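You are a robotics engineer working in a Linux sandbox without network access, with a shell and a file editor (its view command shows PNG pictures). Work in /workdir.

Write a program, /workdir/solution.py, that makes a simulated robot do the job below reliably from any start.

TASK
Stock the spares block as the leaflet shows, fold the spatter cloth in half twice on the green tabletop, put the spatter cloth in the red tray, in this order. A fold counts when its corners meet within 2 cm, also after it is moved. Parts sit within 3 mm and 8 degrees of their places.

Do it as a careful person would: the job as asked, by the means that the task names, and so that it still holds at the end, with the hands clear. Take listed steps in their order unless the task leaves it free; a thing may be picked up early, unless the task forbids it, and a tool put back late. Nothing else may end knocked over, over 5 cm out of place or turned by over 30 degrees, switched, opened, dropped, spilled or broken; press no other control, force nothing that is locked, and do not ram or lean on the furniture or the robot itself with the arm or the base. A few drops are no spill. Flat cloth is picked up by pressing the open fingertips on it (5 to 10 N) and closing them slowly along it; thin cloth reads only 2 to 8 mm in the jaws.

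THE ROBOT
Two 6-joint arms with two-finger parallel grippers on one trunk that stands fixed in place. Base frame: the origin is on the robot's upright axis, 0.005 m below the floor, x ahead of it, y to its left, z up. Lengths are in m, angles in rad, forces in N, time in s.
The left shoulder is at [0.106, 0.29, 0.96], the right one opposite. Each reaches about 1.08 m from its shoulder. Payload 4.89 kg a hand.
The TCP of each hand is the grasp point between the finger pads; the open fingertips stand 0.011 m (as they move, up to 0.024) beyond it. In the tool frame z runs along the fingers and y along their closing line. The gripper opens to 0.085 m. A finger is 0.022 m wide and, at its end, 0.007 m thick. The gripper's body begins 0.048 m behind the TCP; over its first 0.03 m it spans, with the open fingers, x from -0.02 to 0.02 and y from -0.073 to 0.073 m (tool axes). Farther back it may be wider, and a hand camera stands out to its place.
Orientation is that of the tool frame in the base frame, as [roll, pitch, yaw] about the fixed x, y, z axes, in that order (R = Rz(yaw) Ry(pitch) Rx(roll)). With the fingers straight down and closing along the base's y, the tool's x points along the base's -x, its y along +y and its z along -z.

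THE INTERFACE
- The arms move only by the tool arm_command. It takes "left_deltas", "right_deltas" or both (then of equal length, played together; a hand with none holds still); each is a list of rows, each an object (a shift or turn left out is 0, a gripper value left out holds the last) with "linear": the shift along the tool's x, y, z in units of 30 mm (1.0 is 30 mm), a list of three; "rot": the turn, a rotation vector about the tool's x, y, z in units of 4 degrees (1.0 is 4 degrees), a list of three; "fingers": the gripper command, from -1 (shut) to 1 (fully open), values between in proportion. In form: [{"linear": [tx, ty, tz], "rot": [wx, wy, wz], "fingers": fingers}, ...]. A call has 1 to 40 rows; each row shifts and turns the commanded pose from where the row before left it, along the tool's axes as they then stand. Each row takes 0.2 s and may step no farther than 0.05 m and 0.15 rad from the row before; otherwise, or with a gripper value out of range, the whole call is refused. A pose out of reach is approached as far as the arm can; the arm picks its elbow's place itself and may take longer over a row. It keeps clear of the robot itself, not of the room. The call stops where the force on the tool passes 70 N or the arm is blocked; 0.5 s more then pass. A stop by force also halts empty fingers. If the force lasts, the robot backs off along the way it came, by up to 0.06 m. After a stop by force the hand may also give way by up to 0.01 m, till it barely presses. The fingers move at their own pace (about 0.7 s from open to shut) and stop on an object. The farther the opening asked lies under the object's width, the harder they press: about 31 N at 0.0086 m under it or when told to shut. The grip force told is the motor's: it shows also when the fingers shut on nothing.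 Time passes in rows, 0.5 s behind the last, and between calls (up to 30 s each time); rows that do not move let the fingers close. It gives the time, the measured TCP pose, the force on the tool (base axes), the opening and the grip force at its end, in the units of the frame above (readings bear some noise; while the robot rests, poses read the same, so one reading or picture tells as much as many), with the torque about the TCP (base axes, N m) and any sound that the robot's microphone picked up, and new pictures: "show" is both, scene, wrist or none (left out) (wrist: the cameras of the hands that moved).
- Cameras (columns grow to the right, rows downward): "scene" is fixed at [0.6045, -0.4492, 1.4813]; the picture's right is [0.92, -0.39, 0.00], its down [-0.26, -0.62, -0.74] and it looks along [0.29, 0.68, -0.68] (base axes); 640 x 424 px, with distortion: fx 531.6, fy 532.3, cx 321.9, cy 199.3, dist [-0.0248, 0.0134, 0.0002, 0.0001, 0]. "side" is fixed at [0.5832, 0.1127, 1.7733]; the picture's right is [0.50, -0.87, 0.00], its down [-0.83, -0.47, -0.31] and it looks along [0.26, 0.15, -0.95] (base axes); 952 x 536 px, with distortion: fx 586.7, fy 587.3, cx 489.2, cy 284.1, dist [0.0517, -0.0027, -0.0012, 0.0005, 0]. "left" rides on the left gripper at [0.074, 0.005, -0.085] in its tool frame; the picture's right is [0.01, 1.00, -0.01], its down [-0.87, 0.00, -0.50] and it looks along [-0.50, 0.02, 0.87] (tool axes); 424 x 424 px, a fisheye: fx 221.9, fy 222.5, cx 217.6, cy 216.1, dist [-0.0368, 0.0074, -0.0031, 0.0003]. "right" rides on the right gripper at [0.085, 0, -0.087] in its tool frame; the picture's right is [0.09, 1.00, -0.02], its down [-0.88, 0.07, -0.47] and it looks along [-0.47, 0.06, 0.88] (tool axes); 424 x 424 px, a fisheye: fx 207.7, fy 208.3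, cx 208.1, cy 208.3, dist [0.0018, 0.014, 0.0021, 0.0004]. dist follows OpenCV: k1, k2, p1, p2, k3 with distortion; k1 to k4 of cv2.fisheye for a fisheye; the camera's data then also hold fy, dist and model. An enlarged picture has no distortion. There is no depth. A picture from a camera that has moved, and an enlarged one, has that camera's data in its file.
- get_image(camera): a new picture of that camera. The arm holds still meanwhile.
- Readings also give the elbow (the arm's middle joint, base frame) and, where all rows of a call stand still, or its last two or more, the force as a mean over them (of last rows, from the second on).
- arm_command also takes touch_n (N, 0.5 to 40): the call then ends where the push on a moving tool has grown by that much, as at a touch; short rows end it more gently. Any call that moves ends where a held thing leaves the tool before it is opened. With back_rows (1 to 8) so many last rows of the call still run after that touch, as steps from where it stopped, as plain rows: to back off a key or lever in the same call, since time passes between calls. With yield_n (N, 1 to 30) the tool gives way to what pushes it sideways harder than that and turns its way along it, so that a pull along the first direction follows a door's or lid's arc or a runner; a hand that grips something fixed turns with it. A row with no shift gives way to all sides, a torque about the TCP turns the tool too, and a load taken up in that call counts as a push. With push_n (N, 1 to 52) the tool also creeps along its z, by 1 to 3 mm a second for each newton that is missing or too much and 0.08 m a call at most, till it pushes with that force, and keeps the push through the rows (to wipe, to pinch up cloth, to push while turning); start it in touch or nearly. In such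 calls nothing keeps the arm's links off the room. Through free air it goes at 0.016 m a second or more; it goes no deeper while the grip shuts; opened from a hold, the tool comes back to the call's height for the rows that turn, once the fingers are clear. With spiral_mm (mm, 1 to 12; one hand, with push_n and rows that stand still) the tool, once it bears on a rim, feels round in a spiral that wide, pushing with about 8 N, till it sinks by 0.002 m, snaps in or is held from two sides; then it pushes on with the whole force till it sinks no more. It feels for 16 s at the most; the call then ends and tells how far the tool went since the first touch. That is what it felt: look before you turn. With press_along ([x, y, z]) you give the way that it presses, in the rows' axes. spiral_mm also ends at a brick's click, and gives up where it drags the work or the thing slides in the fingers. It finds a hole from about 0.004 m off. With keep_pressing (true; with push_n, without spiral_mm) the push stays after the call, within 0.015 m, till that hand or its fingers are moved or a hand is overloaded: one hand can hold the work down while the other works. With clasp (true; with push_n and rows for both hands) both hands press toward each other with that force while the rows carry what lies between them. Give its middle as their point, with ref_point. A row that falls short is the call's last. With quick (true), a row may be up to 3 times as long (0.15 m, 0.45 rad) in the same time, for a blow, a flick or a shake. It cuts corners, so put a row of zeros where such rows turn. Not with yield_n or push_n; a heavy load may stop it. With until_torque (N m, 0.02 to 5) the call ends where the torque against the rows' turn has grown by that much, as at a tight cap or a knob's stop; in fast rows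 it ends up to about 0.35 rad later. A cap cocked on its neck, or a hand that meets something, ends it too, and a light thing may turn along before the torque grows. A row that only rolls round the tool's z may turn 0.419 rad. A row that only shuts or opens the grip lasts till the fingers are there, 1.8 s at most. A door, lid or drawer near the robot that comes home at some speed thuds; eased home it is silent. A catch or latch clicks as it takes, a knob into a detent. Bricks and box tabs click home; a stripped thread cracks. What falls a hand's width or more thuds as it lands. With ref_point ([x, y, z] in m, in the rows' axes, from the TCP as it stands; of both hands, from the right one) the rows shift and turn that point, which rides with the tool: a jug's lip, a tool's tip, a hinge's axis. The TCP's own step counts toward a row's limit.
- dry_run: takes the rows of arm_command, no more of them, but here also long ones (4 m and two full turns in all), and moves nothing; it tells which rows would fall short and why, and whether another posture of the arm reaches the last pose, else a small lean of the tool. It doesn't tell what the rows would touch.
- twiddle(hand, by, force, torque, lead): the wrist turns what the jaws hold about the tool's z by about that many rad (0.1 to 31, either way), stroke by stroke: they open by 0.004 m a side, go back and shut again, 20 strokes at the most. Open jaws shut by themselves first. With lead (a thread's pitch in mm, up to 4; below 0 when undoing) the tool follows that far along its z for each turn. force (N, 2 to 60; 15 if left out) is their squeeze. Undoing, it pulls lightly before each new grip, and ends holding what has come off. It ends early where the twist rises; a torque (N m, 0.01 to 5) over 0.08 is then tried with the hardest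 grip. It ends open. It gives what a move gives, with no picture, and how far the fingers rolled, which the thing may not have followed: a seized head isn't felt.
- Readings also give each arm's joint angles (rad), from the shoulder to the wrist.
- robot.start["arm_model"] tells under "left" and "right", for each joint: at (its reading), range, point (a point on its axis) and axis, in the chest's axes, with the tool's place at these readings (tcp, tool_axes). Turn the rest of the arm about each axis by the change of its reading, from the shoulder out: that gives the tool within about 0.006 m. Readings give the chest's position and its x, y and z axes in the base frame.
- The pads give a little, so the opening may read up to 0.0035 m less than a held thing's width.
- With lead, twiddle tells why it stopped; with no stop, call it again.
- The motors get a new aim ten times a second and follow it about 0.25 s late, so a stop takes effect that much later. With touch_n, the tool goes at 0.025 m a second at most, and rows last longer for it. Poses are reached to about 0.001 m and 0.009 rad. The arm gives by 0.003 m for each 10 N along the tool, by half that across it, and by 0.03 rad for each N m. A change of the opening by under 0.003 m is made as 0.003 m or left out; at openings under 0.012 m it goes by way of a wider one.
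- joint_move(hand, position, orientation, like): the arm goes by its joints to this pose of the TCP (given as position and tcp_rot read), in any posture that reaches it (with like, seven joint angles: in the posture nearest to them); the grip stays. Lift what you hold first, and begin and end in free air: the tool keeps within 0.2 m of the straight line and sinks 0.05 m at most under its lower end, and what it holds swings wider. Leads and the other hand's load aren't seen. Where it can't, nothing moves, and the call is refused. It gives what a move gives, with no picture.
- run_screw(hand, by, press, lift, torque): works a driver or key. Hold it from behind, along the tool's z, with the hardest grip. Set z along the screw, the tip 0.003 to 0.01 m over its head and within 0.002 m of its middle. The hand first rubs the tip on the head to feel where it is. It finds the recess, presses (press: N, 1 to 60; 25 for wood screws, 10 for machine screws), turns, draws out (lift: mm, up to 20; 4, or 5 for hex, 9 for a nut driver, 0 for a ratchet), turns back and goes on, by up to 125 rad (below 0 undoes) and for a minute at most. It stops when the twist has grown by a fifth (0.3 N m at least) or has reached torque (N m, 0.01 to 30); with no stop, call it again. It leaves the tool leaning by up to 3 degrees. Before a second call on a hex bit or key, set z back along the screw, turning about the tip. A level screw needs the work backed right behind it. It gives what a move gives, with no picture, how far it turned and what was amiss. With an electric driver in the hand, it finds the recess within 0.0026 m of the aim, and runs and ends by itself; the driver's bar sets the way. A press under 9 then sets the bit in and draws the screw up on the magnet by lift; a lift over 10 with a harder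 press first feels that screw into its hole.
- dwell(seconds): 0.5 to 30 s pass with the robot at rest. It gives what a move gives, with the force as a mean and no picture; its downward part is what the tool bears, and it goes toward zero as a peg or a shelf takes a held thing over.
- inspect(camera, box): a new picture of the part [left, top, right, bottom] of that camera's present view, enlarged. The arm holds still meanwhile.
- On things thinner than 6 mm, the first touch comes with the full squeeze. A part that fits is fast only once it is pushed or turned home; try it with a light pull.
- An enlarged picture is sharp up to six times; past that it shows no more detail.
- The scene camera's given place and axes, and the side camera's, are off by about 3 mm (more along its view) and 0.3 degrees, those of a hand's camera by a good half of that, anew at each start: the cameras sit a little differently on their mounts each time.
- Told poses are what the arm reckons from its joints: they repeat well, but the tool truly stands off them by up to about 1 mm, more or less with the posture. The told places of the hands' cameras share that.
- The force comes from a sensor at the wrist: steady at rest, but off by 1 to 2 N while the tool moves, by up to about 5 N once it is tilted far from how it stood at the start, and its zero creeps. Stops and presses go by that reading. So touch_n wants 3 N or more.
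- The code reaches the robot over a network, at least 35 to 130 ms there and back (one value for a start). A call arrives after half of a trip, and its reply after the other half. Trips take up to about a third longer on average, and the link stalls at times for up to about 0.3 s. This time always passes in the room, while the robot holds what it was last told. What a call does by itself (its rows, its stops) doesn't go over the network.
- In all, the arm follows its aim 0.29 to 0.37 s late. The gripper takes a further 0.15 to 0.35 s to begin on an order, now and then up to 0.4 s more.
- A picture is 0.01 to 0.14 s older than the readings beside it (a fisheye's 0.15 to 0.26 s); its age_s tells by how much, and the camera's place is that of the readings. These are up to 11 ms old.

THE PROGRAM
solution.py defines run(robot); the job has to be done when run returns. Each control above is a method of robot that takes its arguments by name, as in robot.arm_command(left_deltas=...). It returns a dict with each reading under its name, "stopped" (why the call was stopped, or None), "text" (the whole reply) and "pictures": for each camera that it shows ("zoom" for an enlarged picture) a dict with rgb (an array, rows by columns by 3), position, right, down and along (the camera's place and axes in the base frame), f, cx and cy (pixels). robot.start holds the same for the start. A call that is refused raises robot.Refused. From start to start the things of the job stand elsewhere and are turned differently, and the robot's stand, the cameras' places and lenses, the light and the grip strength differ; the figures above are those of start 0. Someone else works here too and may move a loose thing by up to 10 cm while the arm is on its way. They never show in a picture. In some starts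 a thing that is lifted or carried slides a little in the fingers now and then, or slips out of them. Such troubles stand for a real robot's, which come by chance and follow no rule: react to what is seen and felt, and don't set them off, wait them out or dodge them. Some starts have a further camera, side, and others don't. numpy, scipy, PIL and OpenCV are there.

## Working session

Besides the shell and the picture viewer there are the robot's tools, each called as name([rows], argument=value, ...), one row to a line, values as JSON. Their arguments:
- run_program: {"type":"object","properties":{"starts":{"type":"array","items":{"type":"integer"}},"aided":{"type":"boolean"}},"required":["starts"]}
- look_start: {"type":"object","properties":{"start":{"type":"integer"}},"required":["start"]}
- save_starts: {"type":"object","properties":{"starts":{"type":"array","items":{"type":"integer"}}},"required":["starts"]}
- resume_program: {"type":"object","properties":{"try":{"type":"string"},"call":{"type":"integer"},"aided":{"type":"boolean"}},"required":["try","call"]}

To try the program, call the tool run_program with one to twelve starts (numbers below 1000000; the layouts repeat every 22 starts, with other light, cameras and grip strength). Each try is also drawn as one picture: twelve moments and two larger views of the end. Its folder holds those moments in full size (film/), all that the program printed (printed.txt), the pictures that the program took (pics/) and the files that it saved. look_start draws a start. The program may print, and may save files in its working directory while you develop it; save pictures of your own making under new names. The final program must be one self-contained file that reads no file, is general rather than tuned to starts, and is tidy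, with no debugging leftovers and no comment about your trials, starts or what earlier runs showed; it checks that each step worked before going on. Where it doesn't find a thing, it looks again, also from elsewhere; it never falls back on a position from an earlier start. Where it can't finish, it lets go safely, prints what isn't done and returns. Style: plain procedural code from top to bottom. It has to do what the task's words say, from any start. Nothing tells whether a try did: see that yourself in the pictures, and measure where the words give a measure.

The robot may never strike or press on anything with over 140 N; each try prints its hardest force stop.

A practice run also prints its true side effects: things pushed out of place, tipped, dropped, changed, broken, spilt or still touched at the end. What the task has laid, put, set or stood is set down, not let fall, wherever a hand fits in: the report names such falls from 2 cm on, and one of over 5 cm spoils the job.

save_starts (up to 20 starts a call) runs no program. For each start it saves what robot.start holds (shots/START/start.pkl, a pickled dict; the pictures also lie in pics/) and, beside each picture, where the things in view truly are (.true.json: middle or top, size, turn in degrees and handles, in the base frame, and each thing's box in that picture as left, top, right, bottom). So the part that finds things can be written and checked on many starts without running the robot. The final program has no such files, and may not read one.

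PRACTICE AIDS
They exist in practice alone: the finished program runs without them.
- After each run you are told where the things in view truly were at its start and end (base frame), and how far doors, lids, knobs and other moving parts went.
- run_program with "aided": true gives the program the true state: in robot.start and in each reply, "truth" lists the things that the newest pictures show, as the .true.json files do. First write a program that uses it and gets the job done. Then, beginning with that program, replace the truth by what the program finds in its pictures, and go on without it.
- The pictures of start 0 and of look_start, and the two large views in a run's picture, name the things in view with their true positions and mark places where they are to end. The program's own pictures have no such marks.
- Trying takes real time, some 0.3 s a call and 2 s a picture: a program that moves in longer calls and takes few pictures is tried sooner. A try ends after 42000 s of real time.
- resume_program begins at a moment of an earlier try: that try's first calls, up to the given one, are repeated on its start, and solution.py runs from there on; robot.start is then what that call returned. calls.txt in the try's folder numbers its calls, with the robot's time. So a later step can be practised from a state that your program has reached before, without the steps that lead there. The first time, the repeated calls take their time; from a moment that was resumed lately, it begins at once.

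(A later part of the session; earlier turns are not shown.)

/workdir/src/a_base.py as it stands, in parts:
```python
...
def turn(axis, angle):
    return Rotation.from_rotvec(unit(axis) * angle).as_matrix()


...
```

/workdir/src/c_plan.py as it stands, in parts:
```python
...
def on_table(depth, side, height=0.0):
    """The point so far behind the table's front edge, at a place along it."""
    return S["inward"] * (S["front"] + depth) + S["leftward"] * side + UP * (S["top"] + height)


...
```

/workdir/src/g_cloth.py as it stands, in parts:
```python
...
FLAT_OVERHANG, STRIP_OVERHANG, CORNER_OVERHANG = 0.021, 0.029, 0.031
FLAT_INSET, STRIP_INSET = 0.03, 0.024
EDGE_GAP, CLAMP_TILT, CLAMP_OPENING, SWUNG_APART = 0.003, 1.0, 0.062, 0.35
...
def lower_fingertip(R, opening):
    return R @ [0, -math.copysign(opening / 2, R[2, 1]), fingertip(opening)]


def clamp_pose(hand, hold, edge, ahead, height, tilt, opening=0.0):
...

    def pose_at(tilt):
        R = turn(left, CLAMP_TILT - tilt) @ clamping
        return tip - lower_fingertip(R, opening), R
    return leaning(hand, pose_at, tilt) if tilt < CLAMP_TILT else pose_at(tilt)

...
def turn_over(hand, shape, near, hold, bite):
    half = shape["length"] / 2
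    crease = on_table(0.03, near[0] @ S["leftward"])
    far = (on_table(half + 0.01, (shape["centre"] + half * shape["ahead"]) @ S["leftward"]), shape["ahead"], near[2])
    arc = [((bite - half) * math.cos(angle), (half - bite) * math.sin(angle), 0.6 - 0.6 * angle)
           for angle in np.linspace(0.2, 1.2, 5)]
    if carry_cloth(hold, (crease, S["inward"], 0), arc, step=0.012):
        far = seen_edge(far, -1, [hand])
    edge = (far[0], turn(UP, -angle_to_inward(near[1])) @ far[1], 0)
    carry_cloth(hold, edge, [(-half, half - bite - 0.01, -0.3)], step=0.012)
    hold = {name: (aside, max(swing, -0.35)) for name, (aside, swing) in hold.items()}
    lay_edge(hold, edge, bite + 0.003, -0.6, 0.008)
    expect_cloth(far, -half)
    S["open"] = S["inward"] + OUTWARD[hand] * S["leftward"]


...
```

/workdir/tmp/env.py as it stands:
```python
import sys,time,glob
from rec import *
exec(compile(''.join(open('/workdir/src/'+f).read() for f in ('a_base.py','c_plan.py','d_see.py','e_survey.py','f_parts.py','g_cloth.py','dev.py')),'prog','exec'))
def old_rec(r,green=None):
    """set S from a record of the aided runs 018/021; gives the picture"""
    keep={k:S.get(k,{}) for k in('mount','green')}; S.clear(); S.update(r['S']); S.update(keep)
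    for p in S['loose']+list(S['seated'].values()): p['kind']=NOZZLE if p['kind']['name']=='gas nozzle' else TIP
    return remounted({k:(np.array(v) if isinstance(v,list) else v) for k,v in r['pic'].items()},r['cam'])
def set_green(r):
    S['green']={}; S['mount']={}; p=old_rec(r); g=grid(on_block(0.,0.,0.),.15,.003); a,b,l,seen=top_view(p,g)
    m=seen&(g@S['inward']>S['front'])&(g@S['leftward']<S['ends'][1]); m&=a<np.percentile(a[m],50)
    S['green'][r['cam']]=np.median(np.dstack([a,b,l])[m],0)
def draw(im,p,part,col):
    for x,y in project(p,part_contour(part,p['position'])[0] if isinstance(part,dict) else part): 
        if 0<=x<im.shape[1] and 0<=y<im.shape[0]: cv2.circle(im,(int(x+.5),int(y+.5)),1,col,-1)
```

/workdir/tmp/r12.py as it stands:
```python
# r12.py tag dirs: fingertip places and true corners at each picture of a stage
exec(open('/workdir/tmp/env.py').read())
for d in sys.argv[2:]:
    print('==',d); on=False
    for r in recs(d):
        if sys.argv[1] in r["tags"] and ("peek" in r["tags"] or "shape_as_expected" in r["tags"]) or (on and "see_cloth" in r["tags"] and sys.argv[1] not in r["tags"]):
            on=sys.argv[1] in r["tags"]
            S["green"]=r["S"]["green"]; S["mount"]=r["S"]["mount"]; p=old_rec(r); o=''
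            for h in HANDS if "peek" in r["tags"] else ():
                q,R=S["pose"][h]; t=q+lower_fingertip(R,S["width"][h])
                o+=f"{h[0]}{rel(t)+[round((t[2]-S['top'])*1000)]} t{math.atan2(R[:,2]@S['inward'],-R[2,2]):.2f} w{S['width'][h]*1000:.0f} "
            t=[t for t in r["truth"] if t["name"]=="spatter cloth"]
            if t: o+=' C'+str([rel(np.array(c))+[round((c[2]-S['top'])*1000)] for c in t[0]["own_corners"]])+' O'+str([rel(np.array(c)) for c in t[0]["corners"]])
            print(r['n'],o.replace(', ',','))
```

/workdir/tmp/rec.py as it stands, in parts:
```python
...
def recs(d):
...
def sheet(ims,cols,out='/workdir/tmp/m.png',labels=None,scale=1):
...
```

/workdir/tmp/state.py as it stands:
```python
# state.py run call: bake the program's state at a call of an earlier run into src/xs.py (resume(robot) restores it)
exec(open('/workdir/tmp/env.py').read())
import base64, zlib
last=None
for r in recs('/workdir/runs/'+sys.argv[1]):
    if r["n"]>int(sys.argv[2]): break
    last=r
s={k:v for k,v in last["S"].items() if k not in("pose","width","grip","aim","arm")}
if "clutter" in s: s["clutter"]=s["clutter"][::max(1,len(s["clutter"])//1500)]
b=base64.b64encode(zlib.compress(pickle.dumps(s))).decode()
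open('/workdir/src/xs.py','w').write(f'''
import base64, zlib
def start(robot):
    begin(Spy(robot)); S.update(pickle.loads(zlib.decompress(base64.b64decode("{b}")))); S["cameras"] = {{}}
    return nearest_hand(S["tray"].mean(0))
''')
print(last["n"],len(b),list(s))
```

```bash
cd /workdir; cat > f2 <<'E'
#!/bin/bash
cd /workdir/tmp; python r12.py ${TAG:-turn_over} $(for r in "$@"; do ls -d ../runs/${r}_*; done) | sed -E 's/ w[0-9]+//g; s/C\[\[([-0-9]+),[^]]*\],\[([-0-9]+),[^]]*\],\[([-0-9]+),[^]]*\],\[([-0-9]+),[^]]*\]\]/C \1 \2 \3 \4/' | cut -c1-175
E
chmod +x f2; ./f2 052; head -1 runs/052_*/log.txt; grep seen_edge runs/052_*/log.txt; tail -1 runs/052_*/log.txt
```

```text
== ../runs/052_start108
2 l[-13,228,115] t-0.15 r[-13,136,114] t-0.15  C -9 150 150 -10 O[[-11,109],[150,109],[157,254],[-12,254]]
3 l[-13,228,115] t-0.15 r[-13,136,114] t-0.15  C -9 150 150 -10 O[[-10,108],[150,109],[157,254],[-12,254]]
7 l[16,233,115] t-0.05 r[14,141,114] t-0.32  C 22 149 147 19 O[[149,108],[160,254],[18,259],[-5,113]]
9 l[130,227,14] t0.40 r[128,134,12] t-0.62  C 141 156 155 138 O[[156,106],[177,253],[41,265],[27,120]]
14  C 153 156 155 145 O[[156,105],[180,251],[44,267],[22,122]]
[116, 173]@-0.8 286x153 f0.96 [-25, 182] [-7, 181] 0.01781474214160254 {'left': (np.float64(0.04614598925076995), -0.35), 'right': (np.float64(-0.04614598925076995), 0.35)}
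  seen_edge [153, 171] [158, 179] -0.5 0.1400 TRUE [[-9,118,139],[150,109,5],[150,114,3],[-10,117,131]] top 139 open 0.32
14 472 see_cloth (right) -> [101, 183]@-9.2 141x156 f0.97 TRUE [[153,111,5],[156,105,4],[155,111,2],[145,107,7]] top 23 open 0.26 GAP 9 6 max 12
```

```bash
cd /workdir/tmp; cat r6.py r4.py; cat rec.py
```

```text
# peeks: r6.py tag dirs...
from rec import *
import sys,os
ims=[];lab=[]
for d in sys.argv[2:]:
    for r in recs(d):
        if (("peek" in r["tags"] and "present_view" not in r["tags"]) or (os.environ.get("H") and "seen_edge" in r["tags"])) and sys.argv[1] in r["tags"]:
            ims.append(r["pic"]["rgb"]); lab.append(f"{d[-7:]} {r['n']}")
sheet(ims,int(os.environ.get("C",4)),labels=lab,scale=float(os.environ.get("Z",.6)))
# top views of the cloth pictures of runs: r4.py dirs...
exec(open('/workdir/tmp/env.py').read())
import os
ims=[];lab=[]
R0=float(os.environ.get("R",0.13)); SK=int(os.environ.get("SK",0))
for d in sys.argv[1:]:
    last=None;k=0
    for r in recs(d):
        if "see_cloth" in r["tags"]:
            S["green"]=r["S"]["green"]; S["mount"]=r["S"]["mount"]; p=old_rec(r)
            t=[t for t in r["truth"] if t["name"]=="spatter cloth"]
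            if not t: continue
            C=np.array(t[0]["own_corners"])
            if last is not None and np.abs(C-last).max()<0.003: continue
            last=C; k+=1
            if k<=SK or k>int(os.environ.get("MX",99)): continue
            c=at_height(np.array(t[0]["corners"]).mean(0),S["top"]+0.004)
            s=np.arange(R0,-R0,-R0/150)
            g=c+s[:,None,None]*S["inward"]+s[None,:,None]*S["leftward"]
            im=sample(p,p["rgb"],g).copy()
            for i,q in enumerate(C):
                e=p["position"]; q=e+(q-e)*(c[2]-e[2])/(q[2]-e[2])
                cv2.circle(im,(int((R0-(q-c)@S["leftward"])/R0*150),int((R0-(q-c)@S["inward"])/R0*150)),2,[(255,0,0),(0,255,0),(0,0,255),(255,0,255)][i],-1)
            ims.append(im); lab.append(f"{d[-7:]} {r['n']}")
sheet(ims,int(os.environ.get("C",5)),labels=lab,scale=float(os.environ.get("Z",.7)))
import pickle, cv2, numpy as np, glob
def recs(d):
    out=[]
    with open(d+'/rec.pkl','rb') as f:
        while True:
            try: r=pickle.load(f)
            except EOFError: break
            r['pic']['rgb']=cv2.imdecode(np.frombuffer(r['png'],np.uint8),1); r['run']=d.split('/')[-1]
            T=r['truth']; r['truth']=(T['things'] if isinstance(T,dict) else T) or []
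            out.append(r)
    return out
def sheet(ims,cols,out='/workdir/tmp/m.png',labels=None,scale=1):
    h=max(i.shape[0] for i in ims); w=max(i.shape[1] for i in ims); rows=-(-len(ims)//cols)
    M=np.zeros((rows*h,cols*w,3),np.uint8)
    for k,i in enumerate(ims):
        if i.ndim==2: i=np.dstack([i]*3)
        i=np.ascontiguousarray(np.clip(i,0,255).astype(np.uint8)[:,:,::-1])
        if labels: cv2.putText(i,str(labels[k]),(3,int(12/scale)),0,0.4/scale,(0,255,255),max(1,int(1/scale)))
        M[k//cols*h:k//cols*h+i.shape[0],k%cols*w:k%cols*w+i.shape[1]]=i
    if scale!=1: M=cv2.resize(M,None,fx=scale,fy=scale,interpolation=cv2.INTER_AREA)
    cv2.imwrite(out,M)
```

```bash
cd /workdir/tmp; cat > r16.py <<'E'
from rec import *
import sys,os
R=[r for a in sys.argv[1:] for d in glob.glob(f'/workdir/runs/{a}*') for r in recs(d) if "present_view" not in r["tags"]]
if os.environ.get("N"): R=[r for r in R if str(r["n"]) in os.environ["N"].split()]
sheet([cv2.resize(r["pic"]["rgb"],(330,330),interpolation=cv2.INTER_AREA) for r in R],int(os.environ.get("C",3)),labels=[f'{r["cam"]} {r["n"]}' for r in R])
E
python r16.py 052
```

```text
(no output)
```

View /workdir/tmp/m.png

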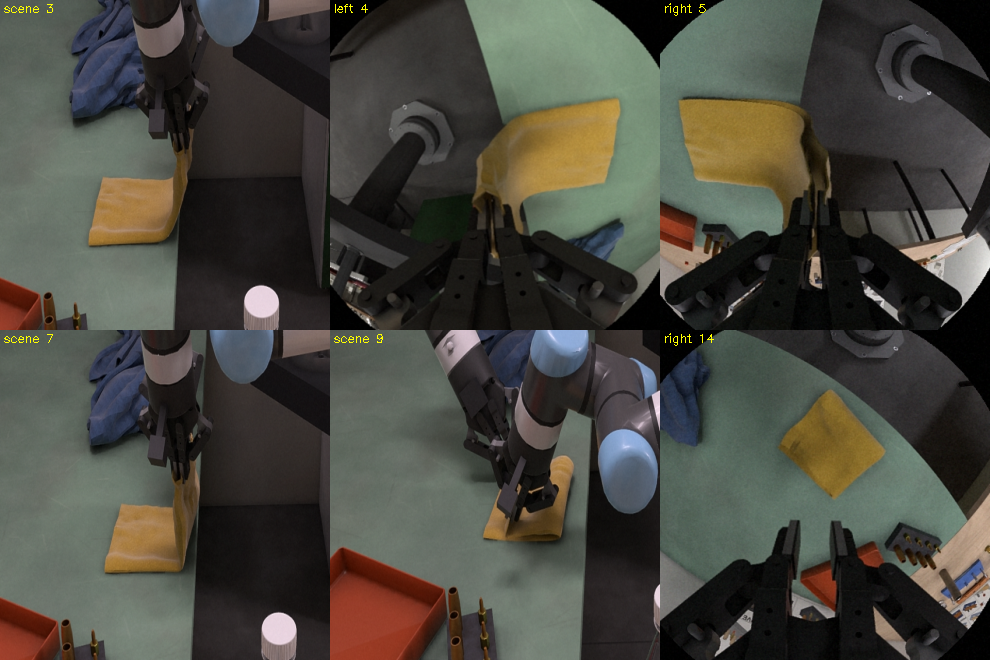

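```bash
cd /workdir; python - <<'E'
p='/workdir/src/g_cloth.py'; s=open(p).read()
s=s.replace('''    def pose_at(tilt):
        R = turn(left, CLAMP_TILT - tilt) @ clamping
        return tip - lower_fingertip(R, opening), R
''','''    def pose_at(actual):
        R = turn(left, CLAMP_TILT - actual) @ clamping
        return tip - WRAP_RADIUS * (actual - tilt) * inward - lower_fingertip(R, opening), R
''')
s=s.replace("FLAT_INSET, STRIP_INSET = 0.03, 0.024","FLAT_INSET, STRIP_INSET, WRAP_RADIUS = 0.03, 0.024, 0.008")
s=s.replace("crease = on_table(0.03,","crease = on_table(0.025,").replace("on_table(half + 0.01, (shape","on_table(half + 0.005, (shape")
open(p,'w').write(s)
E
./mk dev2 xf
```

```text
(no output)
```

run_program(starts=[130,137,133,134,146,135,139,141], aided=true)

```text
start 130: the program ran to its end; ended at 549 s after 272 calls; force stops 0; side effects: none; picture: runs/053_start130/film.png
truly, at the start (base frame, m): spares block middle [0.898, -0.146, 0.767], turned -116.0 degrees; gas nozzle middle [0.838, -0.044, 0.769], turned -120.0 degrees; contact tip middle [0.76, -0.191, 0.75], turned 43.0 degrees; gas nozzle middle [0.816, -0.138, 0.769], turned -116.0 degrees; contact tip middle [0.744, -0.296, 0.75], turned 49.0 degrees; gas nozzle middle [0.736, -0.144, 0.769], turned 33.0 degrees; contact tip middle [0.82, -0.242, 0.75], turned 49.0 degrees; gas nozzle middle [0.999, -0.095, 0.769], turned 75.0 degrees; contact tip middle [0.743, -0.239, 0.75], turned 36.0 degrees; spatter cloth middle [0.676, -0.446, 0.746], its own corners [[0.66, -0.245, 0.746], [0.473, -0.451, 0.747], [0.701, -0.636, 0.746], [0.863, -0.451, 0.746]], 96% lying open; green tabletop top [0.538, -0.833, 0.745], turned -132.0 degrees; red tray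 top [1.004, -0.313, 0.749], turned -156.0 degrees; blue work t-shirt middle [0.382, -0.733, 0.767], its own corners (two of the hem, then the upper outer ends) [[0.57, -0.636, 0.746], [0.419, -0.688, 0.746], [0.445, -0.835, 0.757], [0.523, -0.69, 0.761]], the middle of its top edge [0.284, -0.862, 0.786], 23% lying open; water bottle middle [0.847, 0.201, 0.881], turned 61.0 degrees
truly, at the end (base frame, m): spares block middle [0.895, -0.143, 0.767], turned -114.0 degrees; gas nozzle middle [0.905, -0.169, 0.791], turned -76.0 degrees; contact tip middle [0.885, -0.118, 0.777], turned 60.0 degrees; gas nozzle middle [0.921, -0.134, 0.791], turned -42.0 degrees; contact tip middle [0.853, -0.189, 0.777], turned 106.0 degrees; gas nozzle middle [0.889, -0.205, 0.791], turned 82.0 degrees; contact tip middle [0.901, -0.082, 0.777], turned 45.0 degrees; gas nozzle middle [0.937, -0.098, 0.791], turned 96.0 degrees; contact tip middle [0.869, -0.153, 0.777], turned 90.0 degrees; spatter cloth middle [0.663, -0.345, 0.753], its own corners [[0.673, -0.431, 0.746], [0.616, -0.423, 0.75], [0.61, -0.424, 0.748], [0.638, -0.434, 0.75]], 28% lying open; green tabletop top [0.538, -0.833, 0.745], turned -132.0 degrees; red tray top [1.004, -0.313, 0.749], turned -156.0 degrees
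Stopped: the cloth lies in a heap. Not done: fold the spatter cloth twice and put it in the red tray.

start 137: the program ran to its end; ended at 540 s after 256 calls; force stops 0; side effects: none; picture: runs/053_start137/film.png
truly, at the start (base frame, m): spares block middle [0.815, -0.185, 0.763], turned -122.0 degrees; gas nozzle middle [0.789, -0.11, 0.765], turned 91.0 degrees; contact tip middle [0.711, -0.198, 0.746], turned 51.0 degrees; gas nozzle middle [0.618, -0.265, 0.765], turned -103.0 degrees; contact tip middle [0.67, -0.249, 0.746], turned 45.0 degrees; gas nozzle middle [0.732, -0.149, 0.765], turned 32.0 degrees; contact tip middle [0.738, -0.267, 0.746], turned 60.0 degrees; gas nozzle middle [0.584, -0.312, 0.765], turned -107.0 degrees; contact tip middle [0.737, -0.34, 0.746], turned 65.0 degrees; spatter cloth middle [0.688, -0.517, 0.742], its own corners [[0.649, -0.318, 0.741], [0.488, -0.546, 0.742], [0.736, -0.702, 0.741], [0.875, -0.5, 0.741]], 97% lying open; green tabletop top [0.519, -0.874, 0.74], turned -131.0 degrees; red tray top [0.951, -0.359, 0.744], turned -126.0 degrees; degreaser spray bottle middle [0.82, 0.174, 0.853], turned 65.0 degrees; blue work t-shirt middle [0.36, -0.778, 0.763], its own corners (two of the hem, then the upper outer ends) [[0.545, -0.676, 0.742], [0.396, -0.732, 0.741], [0.426, -0.878, 0.753], [0.5, -0.731, 0.756]], the middle of its top edge [0.266, -0.911, 0.781], 23% lying open
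truly, at the end (base frame, m): spares block middle [0.815, -0.185, 0.763], turned -122.0 degrees; gas nozzle middle [0.864, -0.144, 0.788], turned 145.0 degrees; contact tip middle [0.787, -0.192, 0.773], turned 46.0 degrees; gas nozzle middle [0.821, -0.214, 0.788], turned -69.0 degrees; contact tip middle [0.766, -0.226, 0.773], turned 90.0 degrees; gas nozzle middle [0.843, -0.178, 0.788], turned 64.0 degrees; contact tip middle [0.83, -0.123, 0.773], turned 28.0 degrees; gas nozzle middle [0.8, -0.248, 0.788], turned -66.0 degrees; contact tip middle [0.808, -0.157, 0.773], turned 45.0 degrees; spatter cloth middle [0.946, -0.358, 0.751], its own corners [[0.878, -0.393, 0.75], [0.862, -0.387, 0.75], [0.852, -0.386, 0.749], [0.861, -0.373, 0.75]], 27% lying open; green tabletop top [0.519, -0.874, 0.74], turned -131.0 degrees; red tray top [0.951, -0.359, 0.744], turned -126.0 degrees; round frame foot middle [0.701, 0.438, 0.761], turned 10.0 degrees
Stopped: the cloth lies in a heap. Not done: fold the spatter cloth twice and put it in the red tray.

start 133: the program ran to its end; ended at 555 s after 259 calls; force stops 0; side effects: none; picture: runs/053_start133/film.png
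truly, at the start (base frame, m): spares block middle [0.92, 0.102, 0.768], turned 63.0 degrees; gas nozzle middle [0.85, -0.041, 0.771], turned -51.0 degrees; contact tip middle [0.79, -0.091, 0.75], turned 45.0 degrees; gas nozzle middle [0.801, -0.019, 0.771], turned 28.0 degrees; contact tip middle [0.754, -0.118, 0.75], turned 52.0 degrees; gas nozzle middle [0.665, -0.146, 0.771], turned -169.0 degrees; contact tip middle [0.852, -0.124, 0.75], turned 57.0 degrees; gas nozzle middle [0.918, -0.035, 0.771], turned 39.0 degrees; contact tip middle [0.832, -0.169, 0.75], turned 55.0 degrees; spatter cloth middle [0.768, -0.36, 0.746], its own corners [[0.753, -0.158, 0.745], [0.565, -0.365, 0.746], [0.793, -0.55, 0.745], [0.955, -0.365, 0.745]], 97% lying open; green tabletop top [0.611, -0.715, 0.744], turned -129.0 degrees; red tray top [1.023, -0.207, 0.748], turned -134.0 degrees; black paint tin middle [0.797, 0.347, 0.805], turned 136.0 degrees; blue work t-shirt middle [0.449, -0.623, 0.767], its own corners (two of the hem, then the upper outer ends) [[0.631, -0.516, 0.745], [0.484, -0.577, 0.745], [0.518, -0.722, 0.756], [0.587, -0.572, 0.76]], the middle of its top edge [0.359, -0.759, 0.785], 23% lying open
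truly, at the end (base frame, m): spares block middle [0.92, 0.102, 0.768], turned 63.0 degrees; gas nozzle middle [0.93, 0.17, 0.795], turned 23.0 degrees; contact tip middle [0.968, 0.15, 0.779], turned 136.0 degrees; gas nozzle middle [0.891, 0.094, 0.795], turned 87.0 degrees; contact tip middle [0.929, 0.074, 0.779], turned 92.0 degrees; gas nozzle middle [0.871, 0.055, 0.795], turned -94.0 degrees; contact tip middle [0.949, 0.112, 0.779], turned 136.0 degrees; gas nozzle middle [0.911, 0.131, 0.795], turned 125.0 degrees; contact tip middle [0.909, 0.035, 0.779], turned 61.0 degrees; spatter cloth middle [1.007, -0.205, 0.752], its own corners [[0.922, -0.215, 0.754], [0.917, -0.212, 0.752], [0.916, -0.216, 0.751], [0.927, -0.21, 0.755]], 26% lying open; green tabletop top [0.611, -0.715, 0.744], turned -129.0 degrees; red tray top [1.023, -0.207, 0.748], turned -134.0 degrees; blue work t-shirt middle [0.449, -0.623, 0.767], its own corners (two of the hem, then the upper outer ends) [[0.631, -0.516, 0.745], [0.484, -0.577, 0.745], [0.518, -0.722, 0.756], [0.587, -0.572, 0.76]], the middle of its top edge [0.359, -0.759, 0.785], 23% lying open

start 134: the program ran to its end; ended at 685 s after 302 calls; force stops 0; side effects: none; picture: runs/053_start134/film.png
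truly, at the start (base frame, m): spares block middle [0.831, -0.123, 0.756], turned -128.0 degrees; gas nozzle middle [0.589, -0.283, 0.759], turned -60.0 degrees; contact tip middle [0.715, -0.18, 0.739], turned 61.0 degrees; gas nozzle middle [0.776, -0.064, 0.759], turned -110.0 degrees; contact tip middle [0.688, -0.205, 0.739], turned 43.0 degrees; gas nozzle middle [0.828, -0.01, 0.759], turned 2.0 degrees; contact tip middle [0.762, -0.225, 0.739], turned 40.0 degrees; gas nozzle middle [0.734, -0.132, 0.759], turned 159.0 degrees; contact tip middle [0.752, -0.295, 0.739], turned 43.0 degrees; spatter cloth middle [0.696, -0.425, 0.735], its own corners [[0.673, -0.226, 0.734], [0.494, -0.437, 0.736], [0.729, -0.614, 0.734], [0.883, -0.421, 0.734]], 97% lying open; green tabletop top [0.562, -0.831, 0.734], turned -128.0 degrees; red tray top [0.971, -0.263, 0.738], turned -135.0 degrees; short steel tube middle [0.713, 0.196, 0.794], turned -109.0 degrees; water bottle middle [0.911, 0.138, 0.869], turned 82.0 degrees
truly, at the end (base frame, m): spares block middle [0.823, -0.125, 0.756], turned -129.0 degrees; gas nozzle middle [0.8, -0.185, 0.782], turned -18.0 degrees; contact tip middle [0.82, -0.096, 0.767], turned 43.0 degrees; gas nozzle middle [0.827, -0.154, 0.782], turned -52.0 degrees; contact tip middle [0.794, -0.127, 0.767], turned 45.0 degrees; gas nozzle middle [0.852, -0.121, 0.782], turned 75.0 degrees; contact tip middle [0.846, -0.064, 0.767], turned 29.0 degrees; gas nozzle middle [0.877, -0.089, 0.782], turned -141.0 degrees; contact tip middle [0.768, -0.16, 0.767], turned 103.0 degrees; spatter cloth middle [0.959, -0.258, 0.741], its own corners [[0.879, -0.267, 0.742], [0.871, -0.263, 0.741], [0.872, -0.268, 0.738], [0.885, -0.266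, 0.744]], 25% lying open; green tabletop top [0.562, -0.831, 0.734], turned -128.0 degrees; red tray top [0.971, -0.263, 0.738], turned -135.0 degrees; round frame foot middle [0.667, 0.486, 0.753], turned 18.0 degrees

start 146: the program ran to its end; ended at 237 s after 136 calls; force stops 1, the hardest at 108 N; side effects: none; picture: runs/053_start146/film.png
truly, at the start (base frame, m): spares block middle [0.893, -0.156, 0.762], turned -139.0 degrees; gas nozzle middle [0.739, -0.136, 0.764], turned -36.0 degrees; contact tip middle [0.726, -0.172, 0.744], turned 64.0 degrees; gas nozzle middle [0.777, -0.189, 0.764], turned 74.0 degrees; contact tip middle [0.719, -0.219, 0.744], turned 38.0 degrees; gas nozzle middle [0.835, -0.089, 0.764], turned -65.0 degrees; contact tip middle [0.83, -0.257, 0.744], turned 44.0 degrees; gas nozzle middle [0.781, -0.094, 0.764], turned -75.0 degrees; contact tip middle [0.818, -0.347, 0.744], turned 37.0 degrees; spatter cloth middle [0.717, -0.443, 0.74], its own corners [[0.705, -0.242, 0.739], [0.515, -0.444, 0.74], [0.74, -0.633, 0.739], [0.904, -0.449, 0.739]], 94% lying open; green tabletop top [0.538, -0.827, 0.738], turned -132.0 degrees; red tray top [1.006, -0.31, 0.742], turned -130.0 degrees; blue work t-shirt middle [0.382, -0.726, 0.761], its own corners (two of the hem, then the upper outer ends) [[0.57, -0.63, 0.739], [0.419, -0.682, 0.739], [0.445, -0.829, 0.75], [0.523, -0.684, 0.754]], the middle of its top edge [0.284, -0.856, 0.779], 23% lying open
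truly, at the end (base frame, m): spares block middle [0.893, -0.156, 0.762], turned -139.0 degrees; gas nozzle middle [0.923, -0.158, 0.788], turned -48.0 degrees; contact tip middle [0.726, -0.172, 0.744], turned 64.0 degrees; gas nozzle middle [0.955, -0.13, 0.788], turned 59.0 degrees; contact tip middle [0.719, -0.219, 0.744], turned 38.0 degrees; gas nozzle middle [0.836, -0.089, 0.764], turned -65.0 degrees; contact tip middle [0.83, -0.257, 0.744], turned 44.0 degrees; gas nozzle middle [0.891, -0.185, 0.788], turned -60.0 degrees; contact tip middle [0.818, -0.347, 0.744], turned 37.0 degrees; spatter cloth middle [0.717, -0.443, 0.74], its own corners [[0.705, -0.242, 0.739], [0.515, -0.444, 0.74], [0.74, -0.633, 0.739], [0.904, -0.449, 0.739]], 94% lying open; green tabletop top [0.538, -0.827, 0.738], turned -132.0 degrees; red tray top [1.006, -0.31, 0.742], turned -130.0 degrees
Stopped: a gas nozzle could not be found. Not done: stock the spares block; fold the spatter cloth twice and put it in the red tray.

start 135: the program ran to its end; ended at 535 s after 254 calls; force stops 0; side effects: none; picture: runs/053_start135/film.png
truly, at the start (base frame, m): spares block middle [0.808, 0.37, 0.766], turned -88.0 degrees; gas nozzle middle [0.734, 0.411, 0.769], turned -30.0 degrees; contact tip middle [0.747, 0.266, 0.75], turned 69.0 degrees; gas nozzle middle [0.728, 0.49, 0.769], turned -54.0 degrees; contact tip middle [0.697, 0.226, 0.75], turned 79.0 degrees; gas nozzle middle [0.744, 0.35, 0.769], turned -34.0 degrees; contact tip middle [0.792, 0.183, 0.75], turned 87.0 degrees; gas nozzle middle [0.682, 0.306, 0.769], turned -128.0 degrees; contact tip middle [0.913, 0.191, 0.75], turned 83.0 degrees; spatter cloth middle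 [0.88, 0.034, 0.745], its own corners [[0.741, 0.181, 0.745], [0.726, -0.097, 0.746], [1.019, -0.097, 0.745], [1.028, 0.147, 0.745]], 97% lying open; green tabletop top [0.934, -0.369, 0.744], turned -96.0 degrees; red tray top [0.994, 0.322, 0.748], turned -112.0 degrees; water bottle middle [0.57, 0.681, 0.88], turned 150.0 degrees; blue work t-shirt middle [0.749, -0.38, 0.766], its own corners (two of the hem, then the upper outer ends) [[0.843, -0.191, 0.745], [0.752, -0.323, 0.745], [0.86, -0.426, 0.756], [0.837, -0.263, 0.76]], the middle of its top edge [0.747, -0.543, 0.785], 23% lying open; flanged bronze bush middle [0.649, 0.812, 0.757], turned 3.0 degrees
truly, at the end (base frame, m): spares block middle [0.808, 0.37, 0.766], turned -88.0 degrees; gas nozzle middle [0.828, 0.351, 0.791], turned 45.0 degrees; contact tip middle [0.79, 0.309, 0.777], turned 136.0 degrees; gas nozzle middle [0.827, 0.39, 0.791], turned -24.0 degrees; contact tip middle [0.786, 0.429, 0.777], turned 151.0 degrees; gas nozzle middle [0.829, 0.311, 0.791], turned -29.0 degrees; contact tip middle [0.787, 0.389, 0.777], turned 151.0 degrees; gas nozzle middle [0.825, 0.431, 0.791], turned -33.0 degrees; contact tip middle [0.789, 0.349, 0.777], turned 61.0 degrees; spatter cloth middle [0.985, 0.311, 0.751], its own corners [[0.897, 0.284, 0.75], [0.904, 0.284, 0.752], [0.909, 0.286, 0.754], [0.901, 0.286, 0.749]], 26% lying open; green tabletop top [0.934, -0.369, 0.744], turned -96.0 degrees; red tray top [0.994, 0.322, 0.748], turned -112.0 degrees; water bottle middle [0.57, 0.681, 0.88], turned 150.0 degrees

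start 139: the program ran to its end; ended at 540 s after 255 calls; force stops 0; side effects: none; picture: runs/053_start139/film.png
truly, at the start (base frame, m): spares block middle [0.723, 0.508, 0.772], turned -87.0 degrees; gas nozzle middle [0.632, 0.472, 0.774], turned 72.0 degrees; contact tip middle [0.682, 0.379, 0.754], turned 106.0 degrees; gas nozzle middle [0.634, 0.42, 0.774], turned 39.0 degrees; contact tip middle [0.65, 0.33, 0.754], turned 110.0 degrees; gas nozzle middle [0.868, 0.608, 0.774], turned 110.0 degrees; contact tip middle [0.78, 0.4, 0.754], turned 86.0 degrees; gas nozzle middle [0.638, 0.276, 0.774], turned 141.0 degrees; contact tip middle [0.772, 0.326, 0.754], turned 87.0 degrees; spatter cloth middle [0.869, 0.171, 0.75], its own corners [[0.733, 0.322, 0.749], [0.711, 0.044, 0.75], [1.004, 0.037, 0.749], [1.02, 0.281, 0.749]], 97% lying open; green tabletop top [0.981, -0.21, 0.748], turned -87.0 degrees; red tray top [0.925, 0.445, 0.752], turned -89.0 degrees; spacer sleeve middle [0.461, 0.881, 0.764], turned 12.0 degrees; flanged bronze bush middle [0.548, 0.92, 0.761], turned 50.0 degrees; jig star knob middle [0.357, 0.873, 0.76], turned -124.0 degrees
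truly, at the end (base frame, m): spares block middle [0.723, 0.508, 0.772], turned -87.0 degrees; gas nozzle middle [0.742, 0.573, 0.799], turned 72.0 degrees; contact tip middle [0.701, 0.529, 0.783], turned 90.0 degrees; gas nozzle middle [0.743, 0.531, 0.799], turned 113.0 degrees; contact tip middle [0.706, 0.444, 0.783], turned 158.0 degrees; gas nozzle middle [0.746, 0.488, 0.799], turned 142.0 degrees; contact tip middle [0.699, 0.571, 0.783], turned 136.0 degrees; gas nozzle middle [0.748, 0.446, 0.799], turned -143.0 degrees; contact tip middle [0.703, 0.486, 0.783], turned 117.0 degrees; spatter cloth middle [0.911, 0.453, 0.756], its own corners [[0.845, 0.517, 0.755], [0.85, 0.519, 0.755], [0.858, 0.512, 0.759], [0.848, 0.512, 0.753]], 26% lying open; green tabletop top [0.981, -0.21, 0.748], turned -87.0 degrees; red tray top [0.925, 0.445, 0.752], turned -89.0 degrees

start 141: the program ran to its end; ended at 605 s after 278 calls; force stops 0; side effects: none; picture: runs/053_start141/film.png
truly, at the start (base frame, m): spares block middle [0.9, -0.182, 0.76], turned -134.0 degrees; gas nozzle middle [0.821, -0.109, 0.762], turned 23.0 degrees; contact tip middle [0.731, -0.196, 0.742], turned 43.0 degrees; gas nozzle middle [0.85, -0.063, 0.762], turned -108.0 degrees; contact tip middle [0.717, -0.257, 0.742], turned 46.0 degrees; gas nozzle middle [0.677, -0.228, 0.762], turned -113.0 degrees; contact tip middle [0.806, -0.259, 0.742], turned 46.0 degrees; gas nozzle middle [0.779, -0.188, 0.762], turned -153.0 degrees; contact tip middle [0.77, -0.327, 0.742], turned 48.0 degrees; spatter cloth middle [0.677, -0.47, 0.737], its own corners [[0.688, -0.268, 0.737], [0.475, -0.448, 0.738], [0.677, -0.661, 0.737], [0.861, -0.499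, 0.737]], 97% lying open; green tabletop top [0.492, -0.818, 0.736], turned -137.0 degrees; red tray top [0.955, -0.365, 0.74], turned -136.0 degrees; blue work t-shirt middle [0.346, -0.704, 0.758], its own corners (two of the hem, then the upper outer ends) [[0.541, -0.624, 0.737], [0.386, -0.663, 0.737], [0.399, -0.811, 0.748], [0.49, -0.674, 0.752]], the middle of its top edge [0.237, -0.824, 0.777], 23% lying open; degreaser spray bottle middle [0.913, 0.202, 0.848], turned 170.0 degrees
truly, at the end (base frame, m): spares block middle [0.899, -0.182, 0.76], turned -134.0 degrees; gas nozzle middle [0.93, -0.181, 0.787], turned -138.0 degrees; contact tip middle [0.87, -0.182, 0.771], turned 46.0 degrees; gas nozzle middle [0.9, -0.211, 0.787], turned -85.0 degrees; contact tip middle [0.84, -0.212, 0.771], turned 45.0 degrees; gas nozzle middle [0.87, -0.242, 0.787], turned 173.0 degrees; contact tip middle [0.928, -0.121, 0.771], turned 74.0 degrees; gas nozzle middle [0.96, -0.15, 0.787], turned -143.0 degrees; contact tip middle [0.899, -0.152, 0.771], turned 45.0 degrees; spatter cloth middle [0.939, -0.358, 0.743], its own corners [[0.856, -0.375, 0.744], [0.848, -0.364, 0.744], [0.85, -0.371, 0.741], [0.861, -0.37, 0.746]], 26% lying open; green tabletop top [0.492, -0.818, 0.736], turned -137.0 degrees; red tray top [0.955, -0.365, 0.74], turned -136.0 degrees
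```

```bash
cd /workdir; cd tmp; python r14.py ../runs/053_*; cd ..; ./f2 053 | grep -v " l\[-"; grep seen_edge runs/053_start130/log.txt | cut -c1-130; cat runs/053_start146/log.txt | cut -c1-260
```

```text
053_start130 r F1 5,7 5,-7 | 8/8 | F2 37,22 max 63 open 0.28 Stopped: the cloth lies in a heap. Not done: fold the spatter cloth twice and put it in the red tray.
      183 340 seat_part (right,cL[772, -173, 750]s0.61,3) -> False
053_start133 r F1 -4,7 -5,3 | 8/6 | F2 -4,5 max 10 | 11 | 13 open 0.26 
053_start134 r F1 -4,6 -7,-3 | 6/8 | F2 -3,7 max 15 | 14 | 15 open 0.25 
      108 219 take (right,cL[724, -205, 740]s0.62,[-0.6231, -0.7821, 0.0],1.2000) -> None
      108 219 seat_part (right,cL[724, -205, 740]s0.62,1) -> False
      141 289 take (right,cL[724, -205, 740]s0.61,[-0.5844, -0.8115, 0.0],1.2000) -> None
      141 289 seat_part (right,cL[724, -205, 740]s0.61,1) -> False
053_start135 l F1 3,9 -3,0 | 8/4 | F2 -5,0 max 11 | 12 | 13 open 0.26 
053_start137 r F1 11,8 8,-3 | 14/9 | F2 -4,9 max 21 | 25 | 27 open 0.27 Stopped: the cloth lies in a heap. Not done: fold the spatter cloth twice and put it in the red tray.
053_start139 l F1 -3,8 -12,-1 | 9/12 | F2 6,-5 max 12 | 12 | 14 open 0.26 
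053_start141 r F1 -5,10 -6,-2 | 10/7 | F2 4,9 max 16 | 16 | 14 open 0.26 
      STOP 27 ['move_together', 'move', 'go', 'g'] stopped in row 4 (right hand): the held thing left the tool; the 
      27 51 seat_part (right,gS[779, -189, 736]s0.64,0) -> False
      STOP 74 ['move_together', 'move', 'go', 'g'] stopped in row 5 (right hand): the held thing left the tool; the 
      74 131 seat_part (right,gS[677, -228, 736]s0.63,3) -> False
053_start146 r  open 0.94 Stopped: a gas nozzle could not be found. Not done: stock the spares block; fold the spatter cloth twice and put it in the red tray.
      STOP 24 ['move_together', 'move', 'go', 'g'] stopped in row 6 (right hand): the force on the tool passed its l
== ../runs/053_start130
264 l[7,240,119] t-0.06 r[5,143,119] t-0.31  C 11 136 133 9 O[[133,107],[157,246],[12,260],[-17,117]]
266 l[120,230,16] t0.34 r[122,134,15] t-0.61  C 135 131 128 131 O[[128,98],[182,230],[85,274],[14,138]]
271  C 178 130 127 154 O[[154,109],[198,243],[82,283],[19,144]]
== ../runs/053_start133
220 l[13,284,117] t-0.26 r[8,187,117] t-0.31  C 15 141 144 13 O[[141,152],[153,298],[1,304],[-12,158]]
222 l[123,277,13] t0.09 r[124,179,13] t-0.62  C 137 149 152 133 O[[149,152],[159,299],[21,299],[14,154]]
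227  C 150 149 152 143 O[[149,152],[160,298],[22,300],[13,155]]
== ../runs/053_start134
264 l[18,219,120] t-0.12 r[7,117,119] t-0.28  C 12 142 143 11 O[[142,72],[154,221],[6,229],[-7,86]]
266 l[129,204,13] t0.22 r[124,101,14] t-0.59  C 135 151 151 133 O[[151,72],[163,218],[29,227],[15,81]]
271  C 148 149 150 145 O[[149,71],[168,218],[34,233],[13,88]]
== ../runs/053_start135
216 l[6,157,118] t-0.33 r[7,58,119] t-0.34  C 146 14 11 143 O[[-4,37],[142,41],[146,182],[-13,182]]
218 l[124,158,13] t-0.53 r[125,59,13] t-0.59  C 151 134 132 147 O[[15,36],[149,41],[151,181],[13,184]]
222  C 151 145 142 146 O[[13,36],[146,38],[151,183],[8,183]]
== ../runs/053_start137
220 l[112,221,14] t0.26 r[117,119,14] t-0.63  C 127 140 139 125 O[[139,92],[147,238],[36,247],[6,99]]
225  C 140 138 137 128 O[[137,91],[155,235],[32,250],[1,103]]
== ../runs/053_start139
217 l[13,168,113] t-0.33 r[9,64,112] t-0.32  C 150 23 20 143 O[[-1,45],[146,48],[150,189],[-5,190]]
219 l[125,164,14] t-0.63 r[121,62,14] t-0.37  C 151 142 138 144 O[[148,48],[151,189],[24,194],[16,47]]
223  C 151 155 151 143 O[[145,38],[155,186],[19,193],[13,47]]
== ../runs/053_start141
240 l[22,291,117] t0.01 r[8,191,117] t-0.27  C 14 137 140 11 O[[137,137],[160,282],[14,302],[-7,159]]
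242 l[132,270,13] t0.41 r[124,170,13] t-0.58  C 135 140 142 132 O[[140,135],[169,279],[33,298],[12,155]]
247  C 148 140 142 143 O[[140,135],[172,278],[37,301],[9,159]]
== ../runs/053_start146
  seen_edge [30, 173] [34, 171] 0.5 0.2780 TRUE [[115,311,113],[115,34,119],[37,38,7],[37,302,2]] top 119 open 0.54
  seen_edge [149, 168] [151, 180] -4.1 0.1460 TRUE [[-18,115,141],[141,112,7],[139,109,5],[-19,110,135]] top 141 open 0.32
23 42 go (right,(([0.8252, -0.2076, 1.0768],A),([0.8206, -0.091, 0.8759],A),([0.8206, -0.091, 0.776 -> False 
  STOP 24 ['move_together', 'move', 'go', 'g'] stopped in row 6 (right hand): the force on the tool passed its limit at 108 N (the readings are from after th
24 44 go (right,(([0.8228, -0.0886, 0.8759],A),([0.8374, -0.0725, 0.8759],A),([0.8374, -0.0725, 0.7 -> False 
27 49 survey (right,0) -> right top 0.7450 sc 1.010 blk (0.8937,-0.1576,3.8552) front 0.608@-42.3 ends (-0.2974,0.6081) seated 0 loose (cL[706, -162, 751]s0.56,gS[739, -136, 745]s0.55,cL[814, -241, 751]s0.55,gS[777, -189, 745]s0.51,
60 87 survey (right,0) -> right top 0.7450 sc 1.010 blk (0.8931,-0.1564,3.8558) front 0.605@-42.5 ends (-0.2974,0.6111) seated 1 loose (cL[707, -162, 751]s0.55,cL[814, -241, 751]s0.54,cL[706, -201, 751]s0.51,cL[804, -329, 751]s0.45)
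69 104 survey (right,1) -> right top 0.7450 sc 1.010 blk (0.8923,-0.1568,3.8572) front 0.605@-42.4 ends (-0.2974,0.6089) seated 2 loose (cL[814, -241, 751]s0.51,cL[705, -202, 751]s0.51,cL[706, -162, 751]s0.50,cL[803, -329, 751]s0.45)
78 121 survey (right,2) -> right top 0.7450 sc 1.010 blk (0.8933,-0.1562,3.8551) front 0.604@-42.7 ends (-0.2974,0.6188) seated 2 loose (cL[707, -162, 751]s0.59,cL[814, -240, 751]s0.57,cL[706, -201, 751]s0.54,gS[782, -94, 745]s0.54,c
99 155 survey (right,0) -> right top 0.7450 sc 1.010 blk (0.8932,-0.1563,3.8554) front 0.605@-42.5 ends (-0.2974,0.6114) seated 2 loose (cL[707, -162, 751]s0.57,cL[814, -241, 751]s0.54,cL[705, -201, 751]s0.50,cL[804, -329, 751]s0.44)
108 171 survey (right,1) -> right top 0.7450 sc 1.010 blk (0.8924,-0.1568,3.8559) front 0.607@-42.2 ends (-0.2974,0.6080) seated 3 loose (cL[814, -241, 751]s0.51,cL[706, -162, 751]s0.50,cL[705, -201, 751]s0.50,cL[803, -329, 751]s0.44)
117 188 survey (right,2) -> right top 0.7450 sc 1.010 blk (0.8930,-0.1559,3.8557) front 0.606@-42.6 ends (-0.2974,0.6167) seated 3 loose (cL[707, -162, 751]s0.59,cL[814, -240, 751]s0.56,cL[706, -201, 751]s0.55,cL[804, -328, 751]s0.42)
126 204 survey (right,3) -> right top 0.7450 sc 1.010 blk (0.8931,-0.1560,3.8560) front 0.605@-42.5 ends (-0.2974,0.6111) seated 2 loose (cL[707, -162, 751]s0.56,cL[814, -240, 751]s0.55,cL[705, -201, 751]s0.49,cL[804, -328, 751]s0.45)
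135 220 survey (right,4) -> right top 0.7450 sc 1.010 blk (0.8923,-0.1568,3.8559) front 0.606@-42.3 ends (-0.2974,0.6087) seated 3 loose (cL[705, -201, 751]s0.50,cL[706, -162, 751]s0.50,cL[814, -241, 751]s0.50,cL[804, -329, 751]s0.44)
```

```bash
cd /workdir/tmp; python r12.py turn_over ../runs/053_start130 ../runs/053_start137 ../runs/053_start141 | cut -c1-175; grep -h clamp ../runs/053_start130/log.txt ../runs/053_start137/log.txt | cut -c1-170; H=1 C=5 Z=0.42 python r6.py turn_over ../runs/053_start130 ../runs/053_start137
```

```text
== ../runs/053_start130
260 l[-21,226,119] t-0.16 w3 r[-22,130,119] t-0.15 w3  C[[-18,115,141],[141,112,7],[139,109,5],[-19,110,135]] O[[-22,103],[139,109],[147,250],[-20,246]]
264 l[7,240,119] t-0.06 w3 r[5,143,119] t-0.31 w3  C[[11,129,140],[136,111,7],[133,107,5],[9,124,135]] O[[133,107],[157,246],[12,260],[-17,117]]
266 l[120,230,16] t0.34 w3 r[122,134,15] t-0.61 w3  C[[135,121,33],[131,103,5],[128,98,2],[131,115,28]] O[[128,98],[182,230],[85,274],[14,138]]
271  C[[178,134,2],[130,102,6],[127,97,4],[154,109,6]] O[[154,109],[198,243],[82,283],[19,144]]
== ../runs/053_start137
214 l[-23,214,124] t-0.15 w3 r[-23,112,123] t-0.15 w2  C[[-21,105,141],[134,95,6],[135,92,4],[-20,93,134]] O[[-24,86],[135,92],[144,233],[-27,230]]
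218 l[-3,224,123] t-0.14 w3 r[-4,122,123] t-0.32 w2  C[[1,115,139],[129,94,6],[131,91,4],[1,103,133]] O[[131,91],[149,232],[-9,240],[-24,97]]
220 l[112,221,14] t0.26 w3 r[117,119,14] t-0.63 w2  C[[127,112,28],[140,98,6],[139,92,2],[125,99,23]] O[[139,92],[147,238],[36,247],[6,99]]
225  C[[140,111,5],[138,95,5],[137,91,3],[128,94,5]] O[[137,91],[155,235],[32,250],[1,103]]
== ../runs/053_start141
236 l[-21,275,116] t-0.15 w2 r[-20,174,116] t-0.15 w2  C[[-15,153,139],[144,138,4],[145,147,1],[-17,160,133]] O[[144,138],[154,284],[-25,293],[-18,148]]
240 l[22,291,117] t0.01 w2 r[8,191,117] t-0.27 w2  C[[14,170,139],[137,137,4],[140,144,1],[11,176,134]] O[[137,137],[160,282],[14,302],[-7,159]]
242 l[132,270,13] t0.41 w2 r[124,170,13] t-0.58 w2  C[[135,148,31],[140,135,5],[142,142,1],[132,155,28]] O[[140,135],[169,279],[33,298],[12,155]]
247  C[[148,145,4],[140,135,4],[142,142,1],[143,150,6]] O[[140,135],[172,278],[37,301],[9,159]]
231 clamp [-21, 174] -> ('(0.1090,0.0000)', '0.0180') TRUE [[-15,313,10],[-19,35,14],[267,42,2],[268,296,2]] top 24 open 0.96 GAP 284 287 max 391 w 2.0 2.0 g 20 20
258 clamp [-22, 178] -> ('(0.0490,-0.3500)', '0.0154') TRUE [[-24,116,19],[245,120,7],[241,114,5],[-18,110,14]] top 19 open 0.49 GAP 9 7 max 270 w 3.5 3.5 g 20 20
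185 clamp [-20, 80] -> ('(0.1085,-0.4500)', '0.0117') TRUE [[-14,219,16],[-20,-57,5],[265,-51,1],[266,204,1]] top 22 open 0.96 GAP 281 285 max 388 w 1.4 1.4 g 40 40
212 clamp [-21, 164] -> ('(0.0519,-0.3500)', '0.0143') TRUE [[-21,107,16],[249,99,6],[247,93,5],[-14,95,13]] top 17 open 0.51 GAP 14 6 max 271 w 2.9 2.9 g 12 40
240 clamp [-27, 168] -> ('(0,0.0000)', '0.0245') TRUE [[-16,147,14],[-25,157,21],[-28,160,20],[-28,170,23]] top 23 open 0.26 GAP 27 4 max 27 w 21.6 4.3 g 0 40
```

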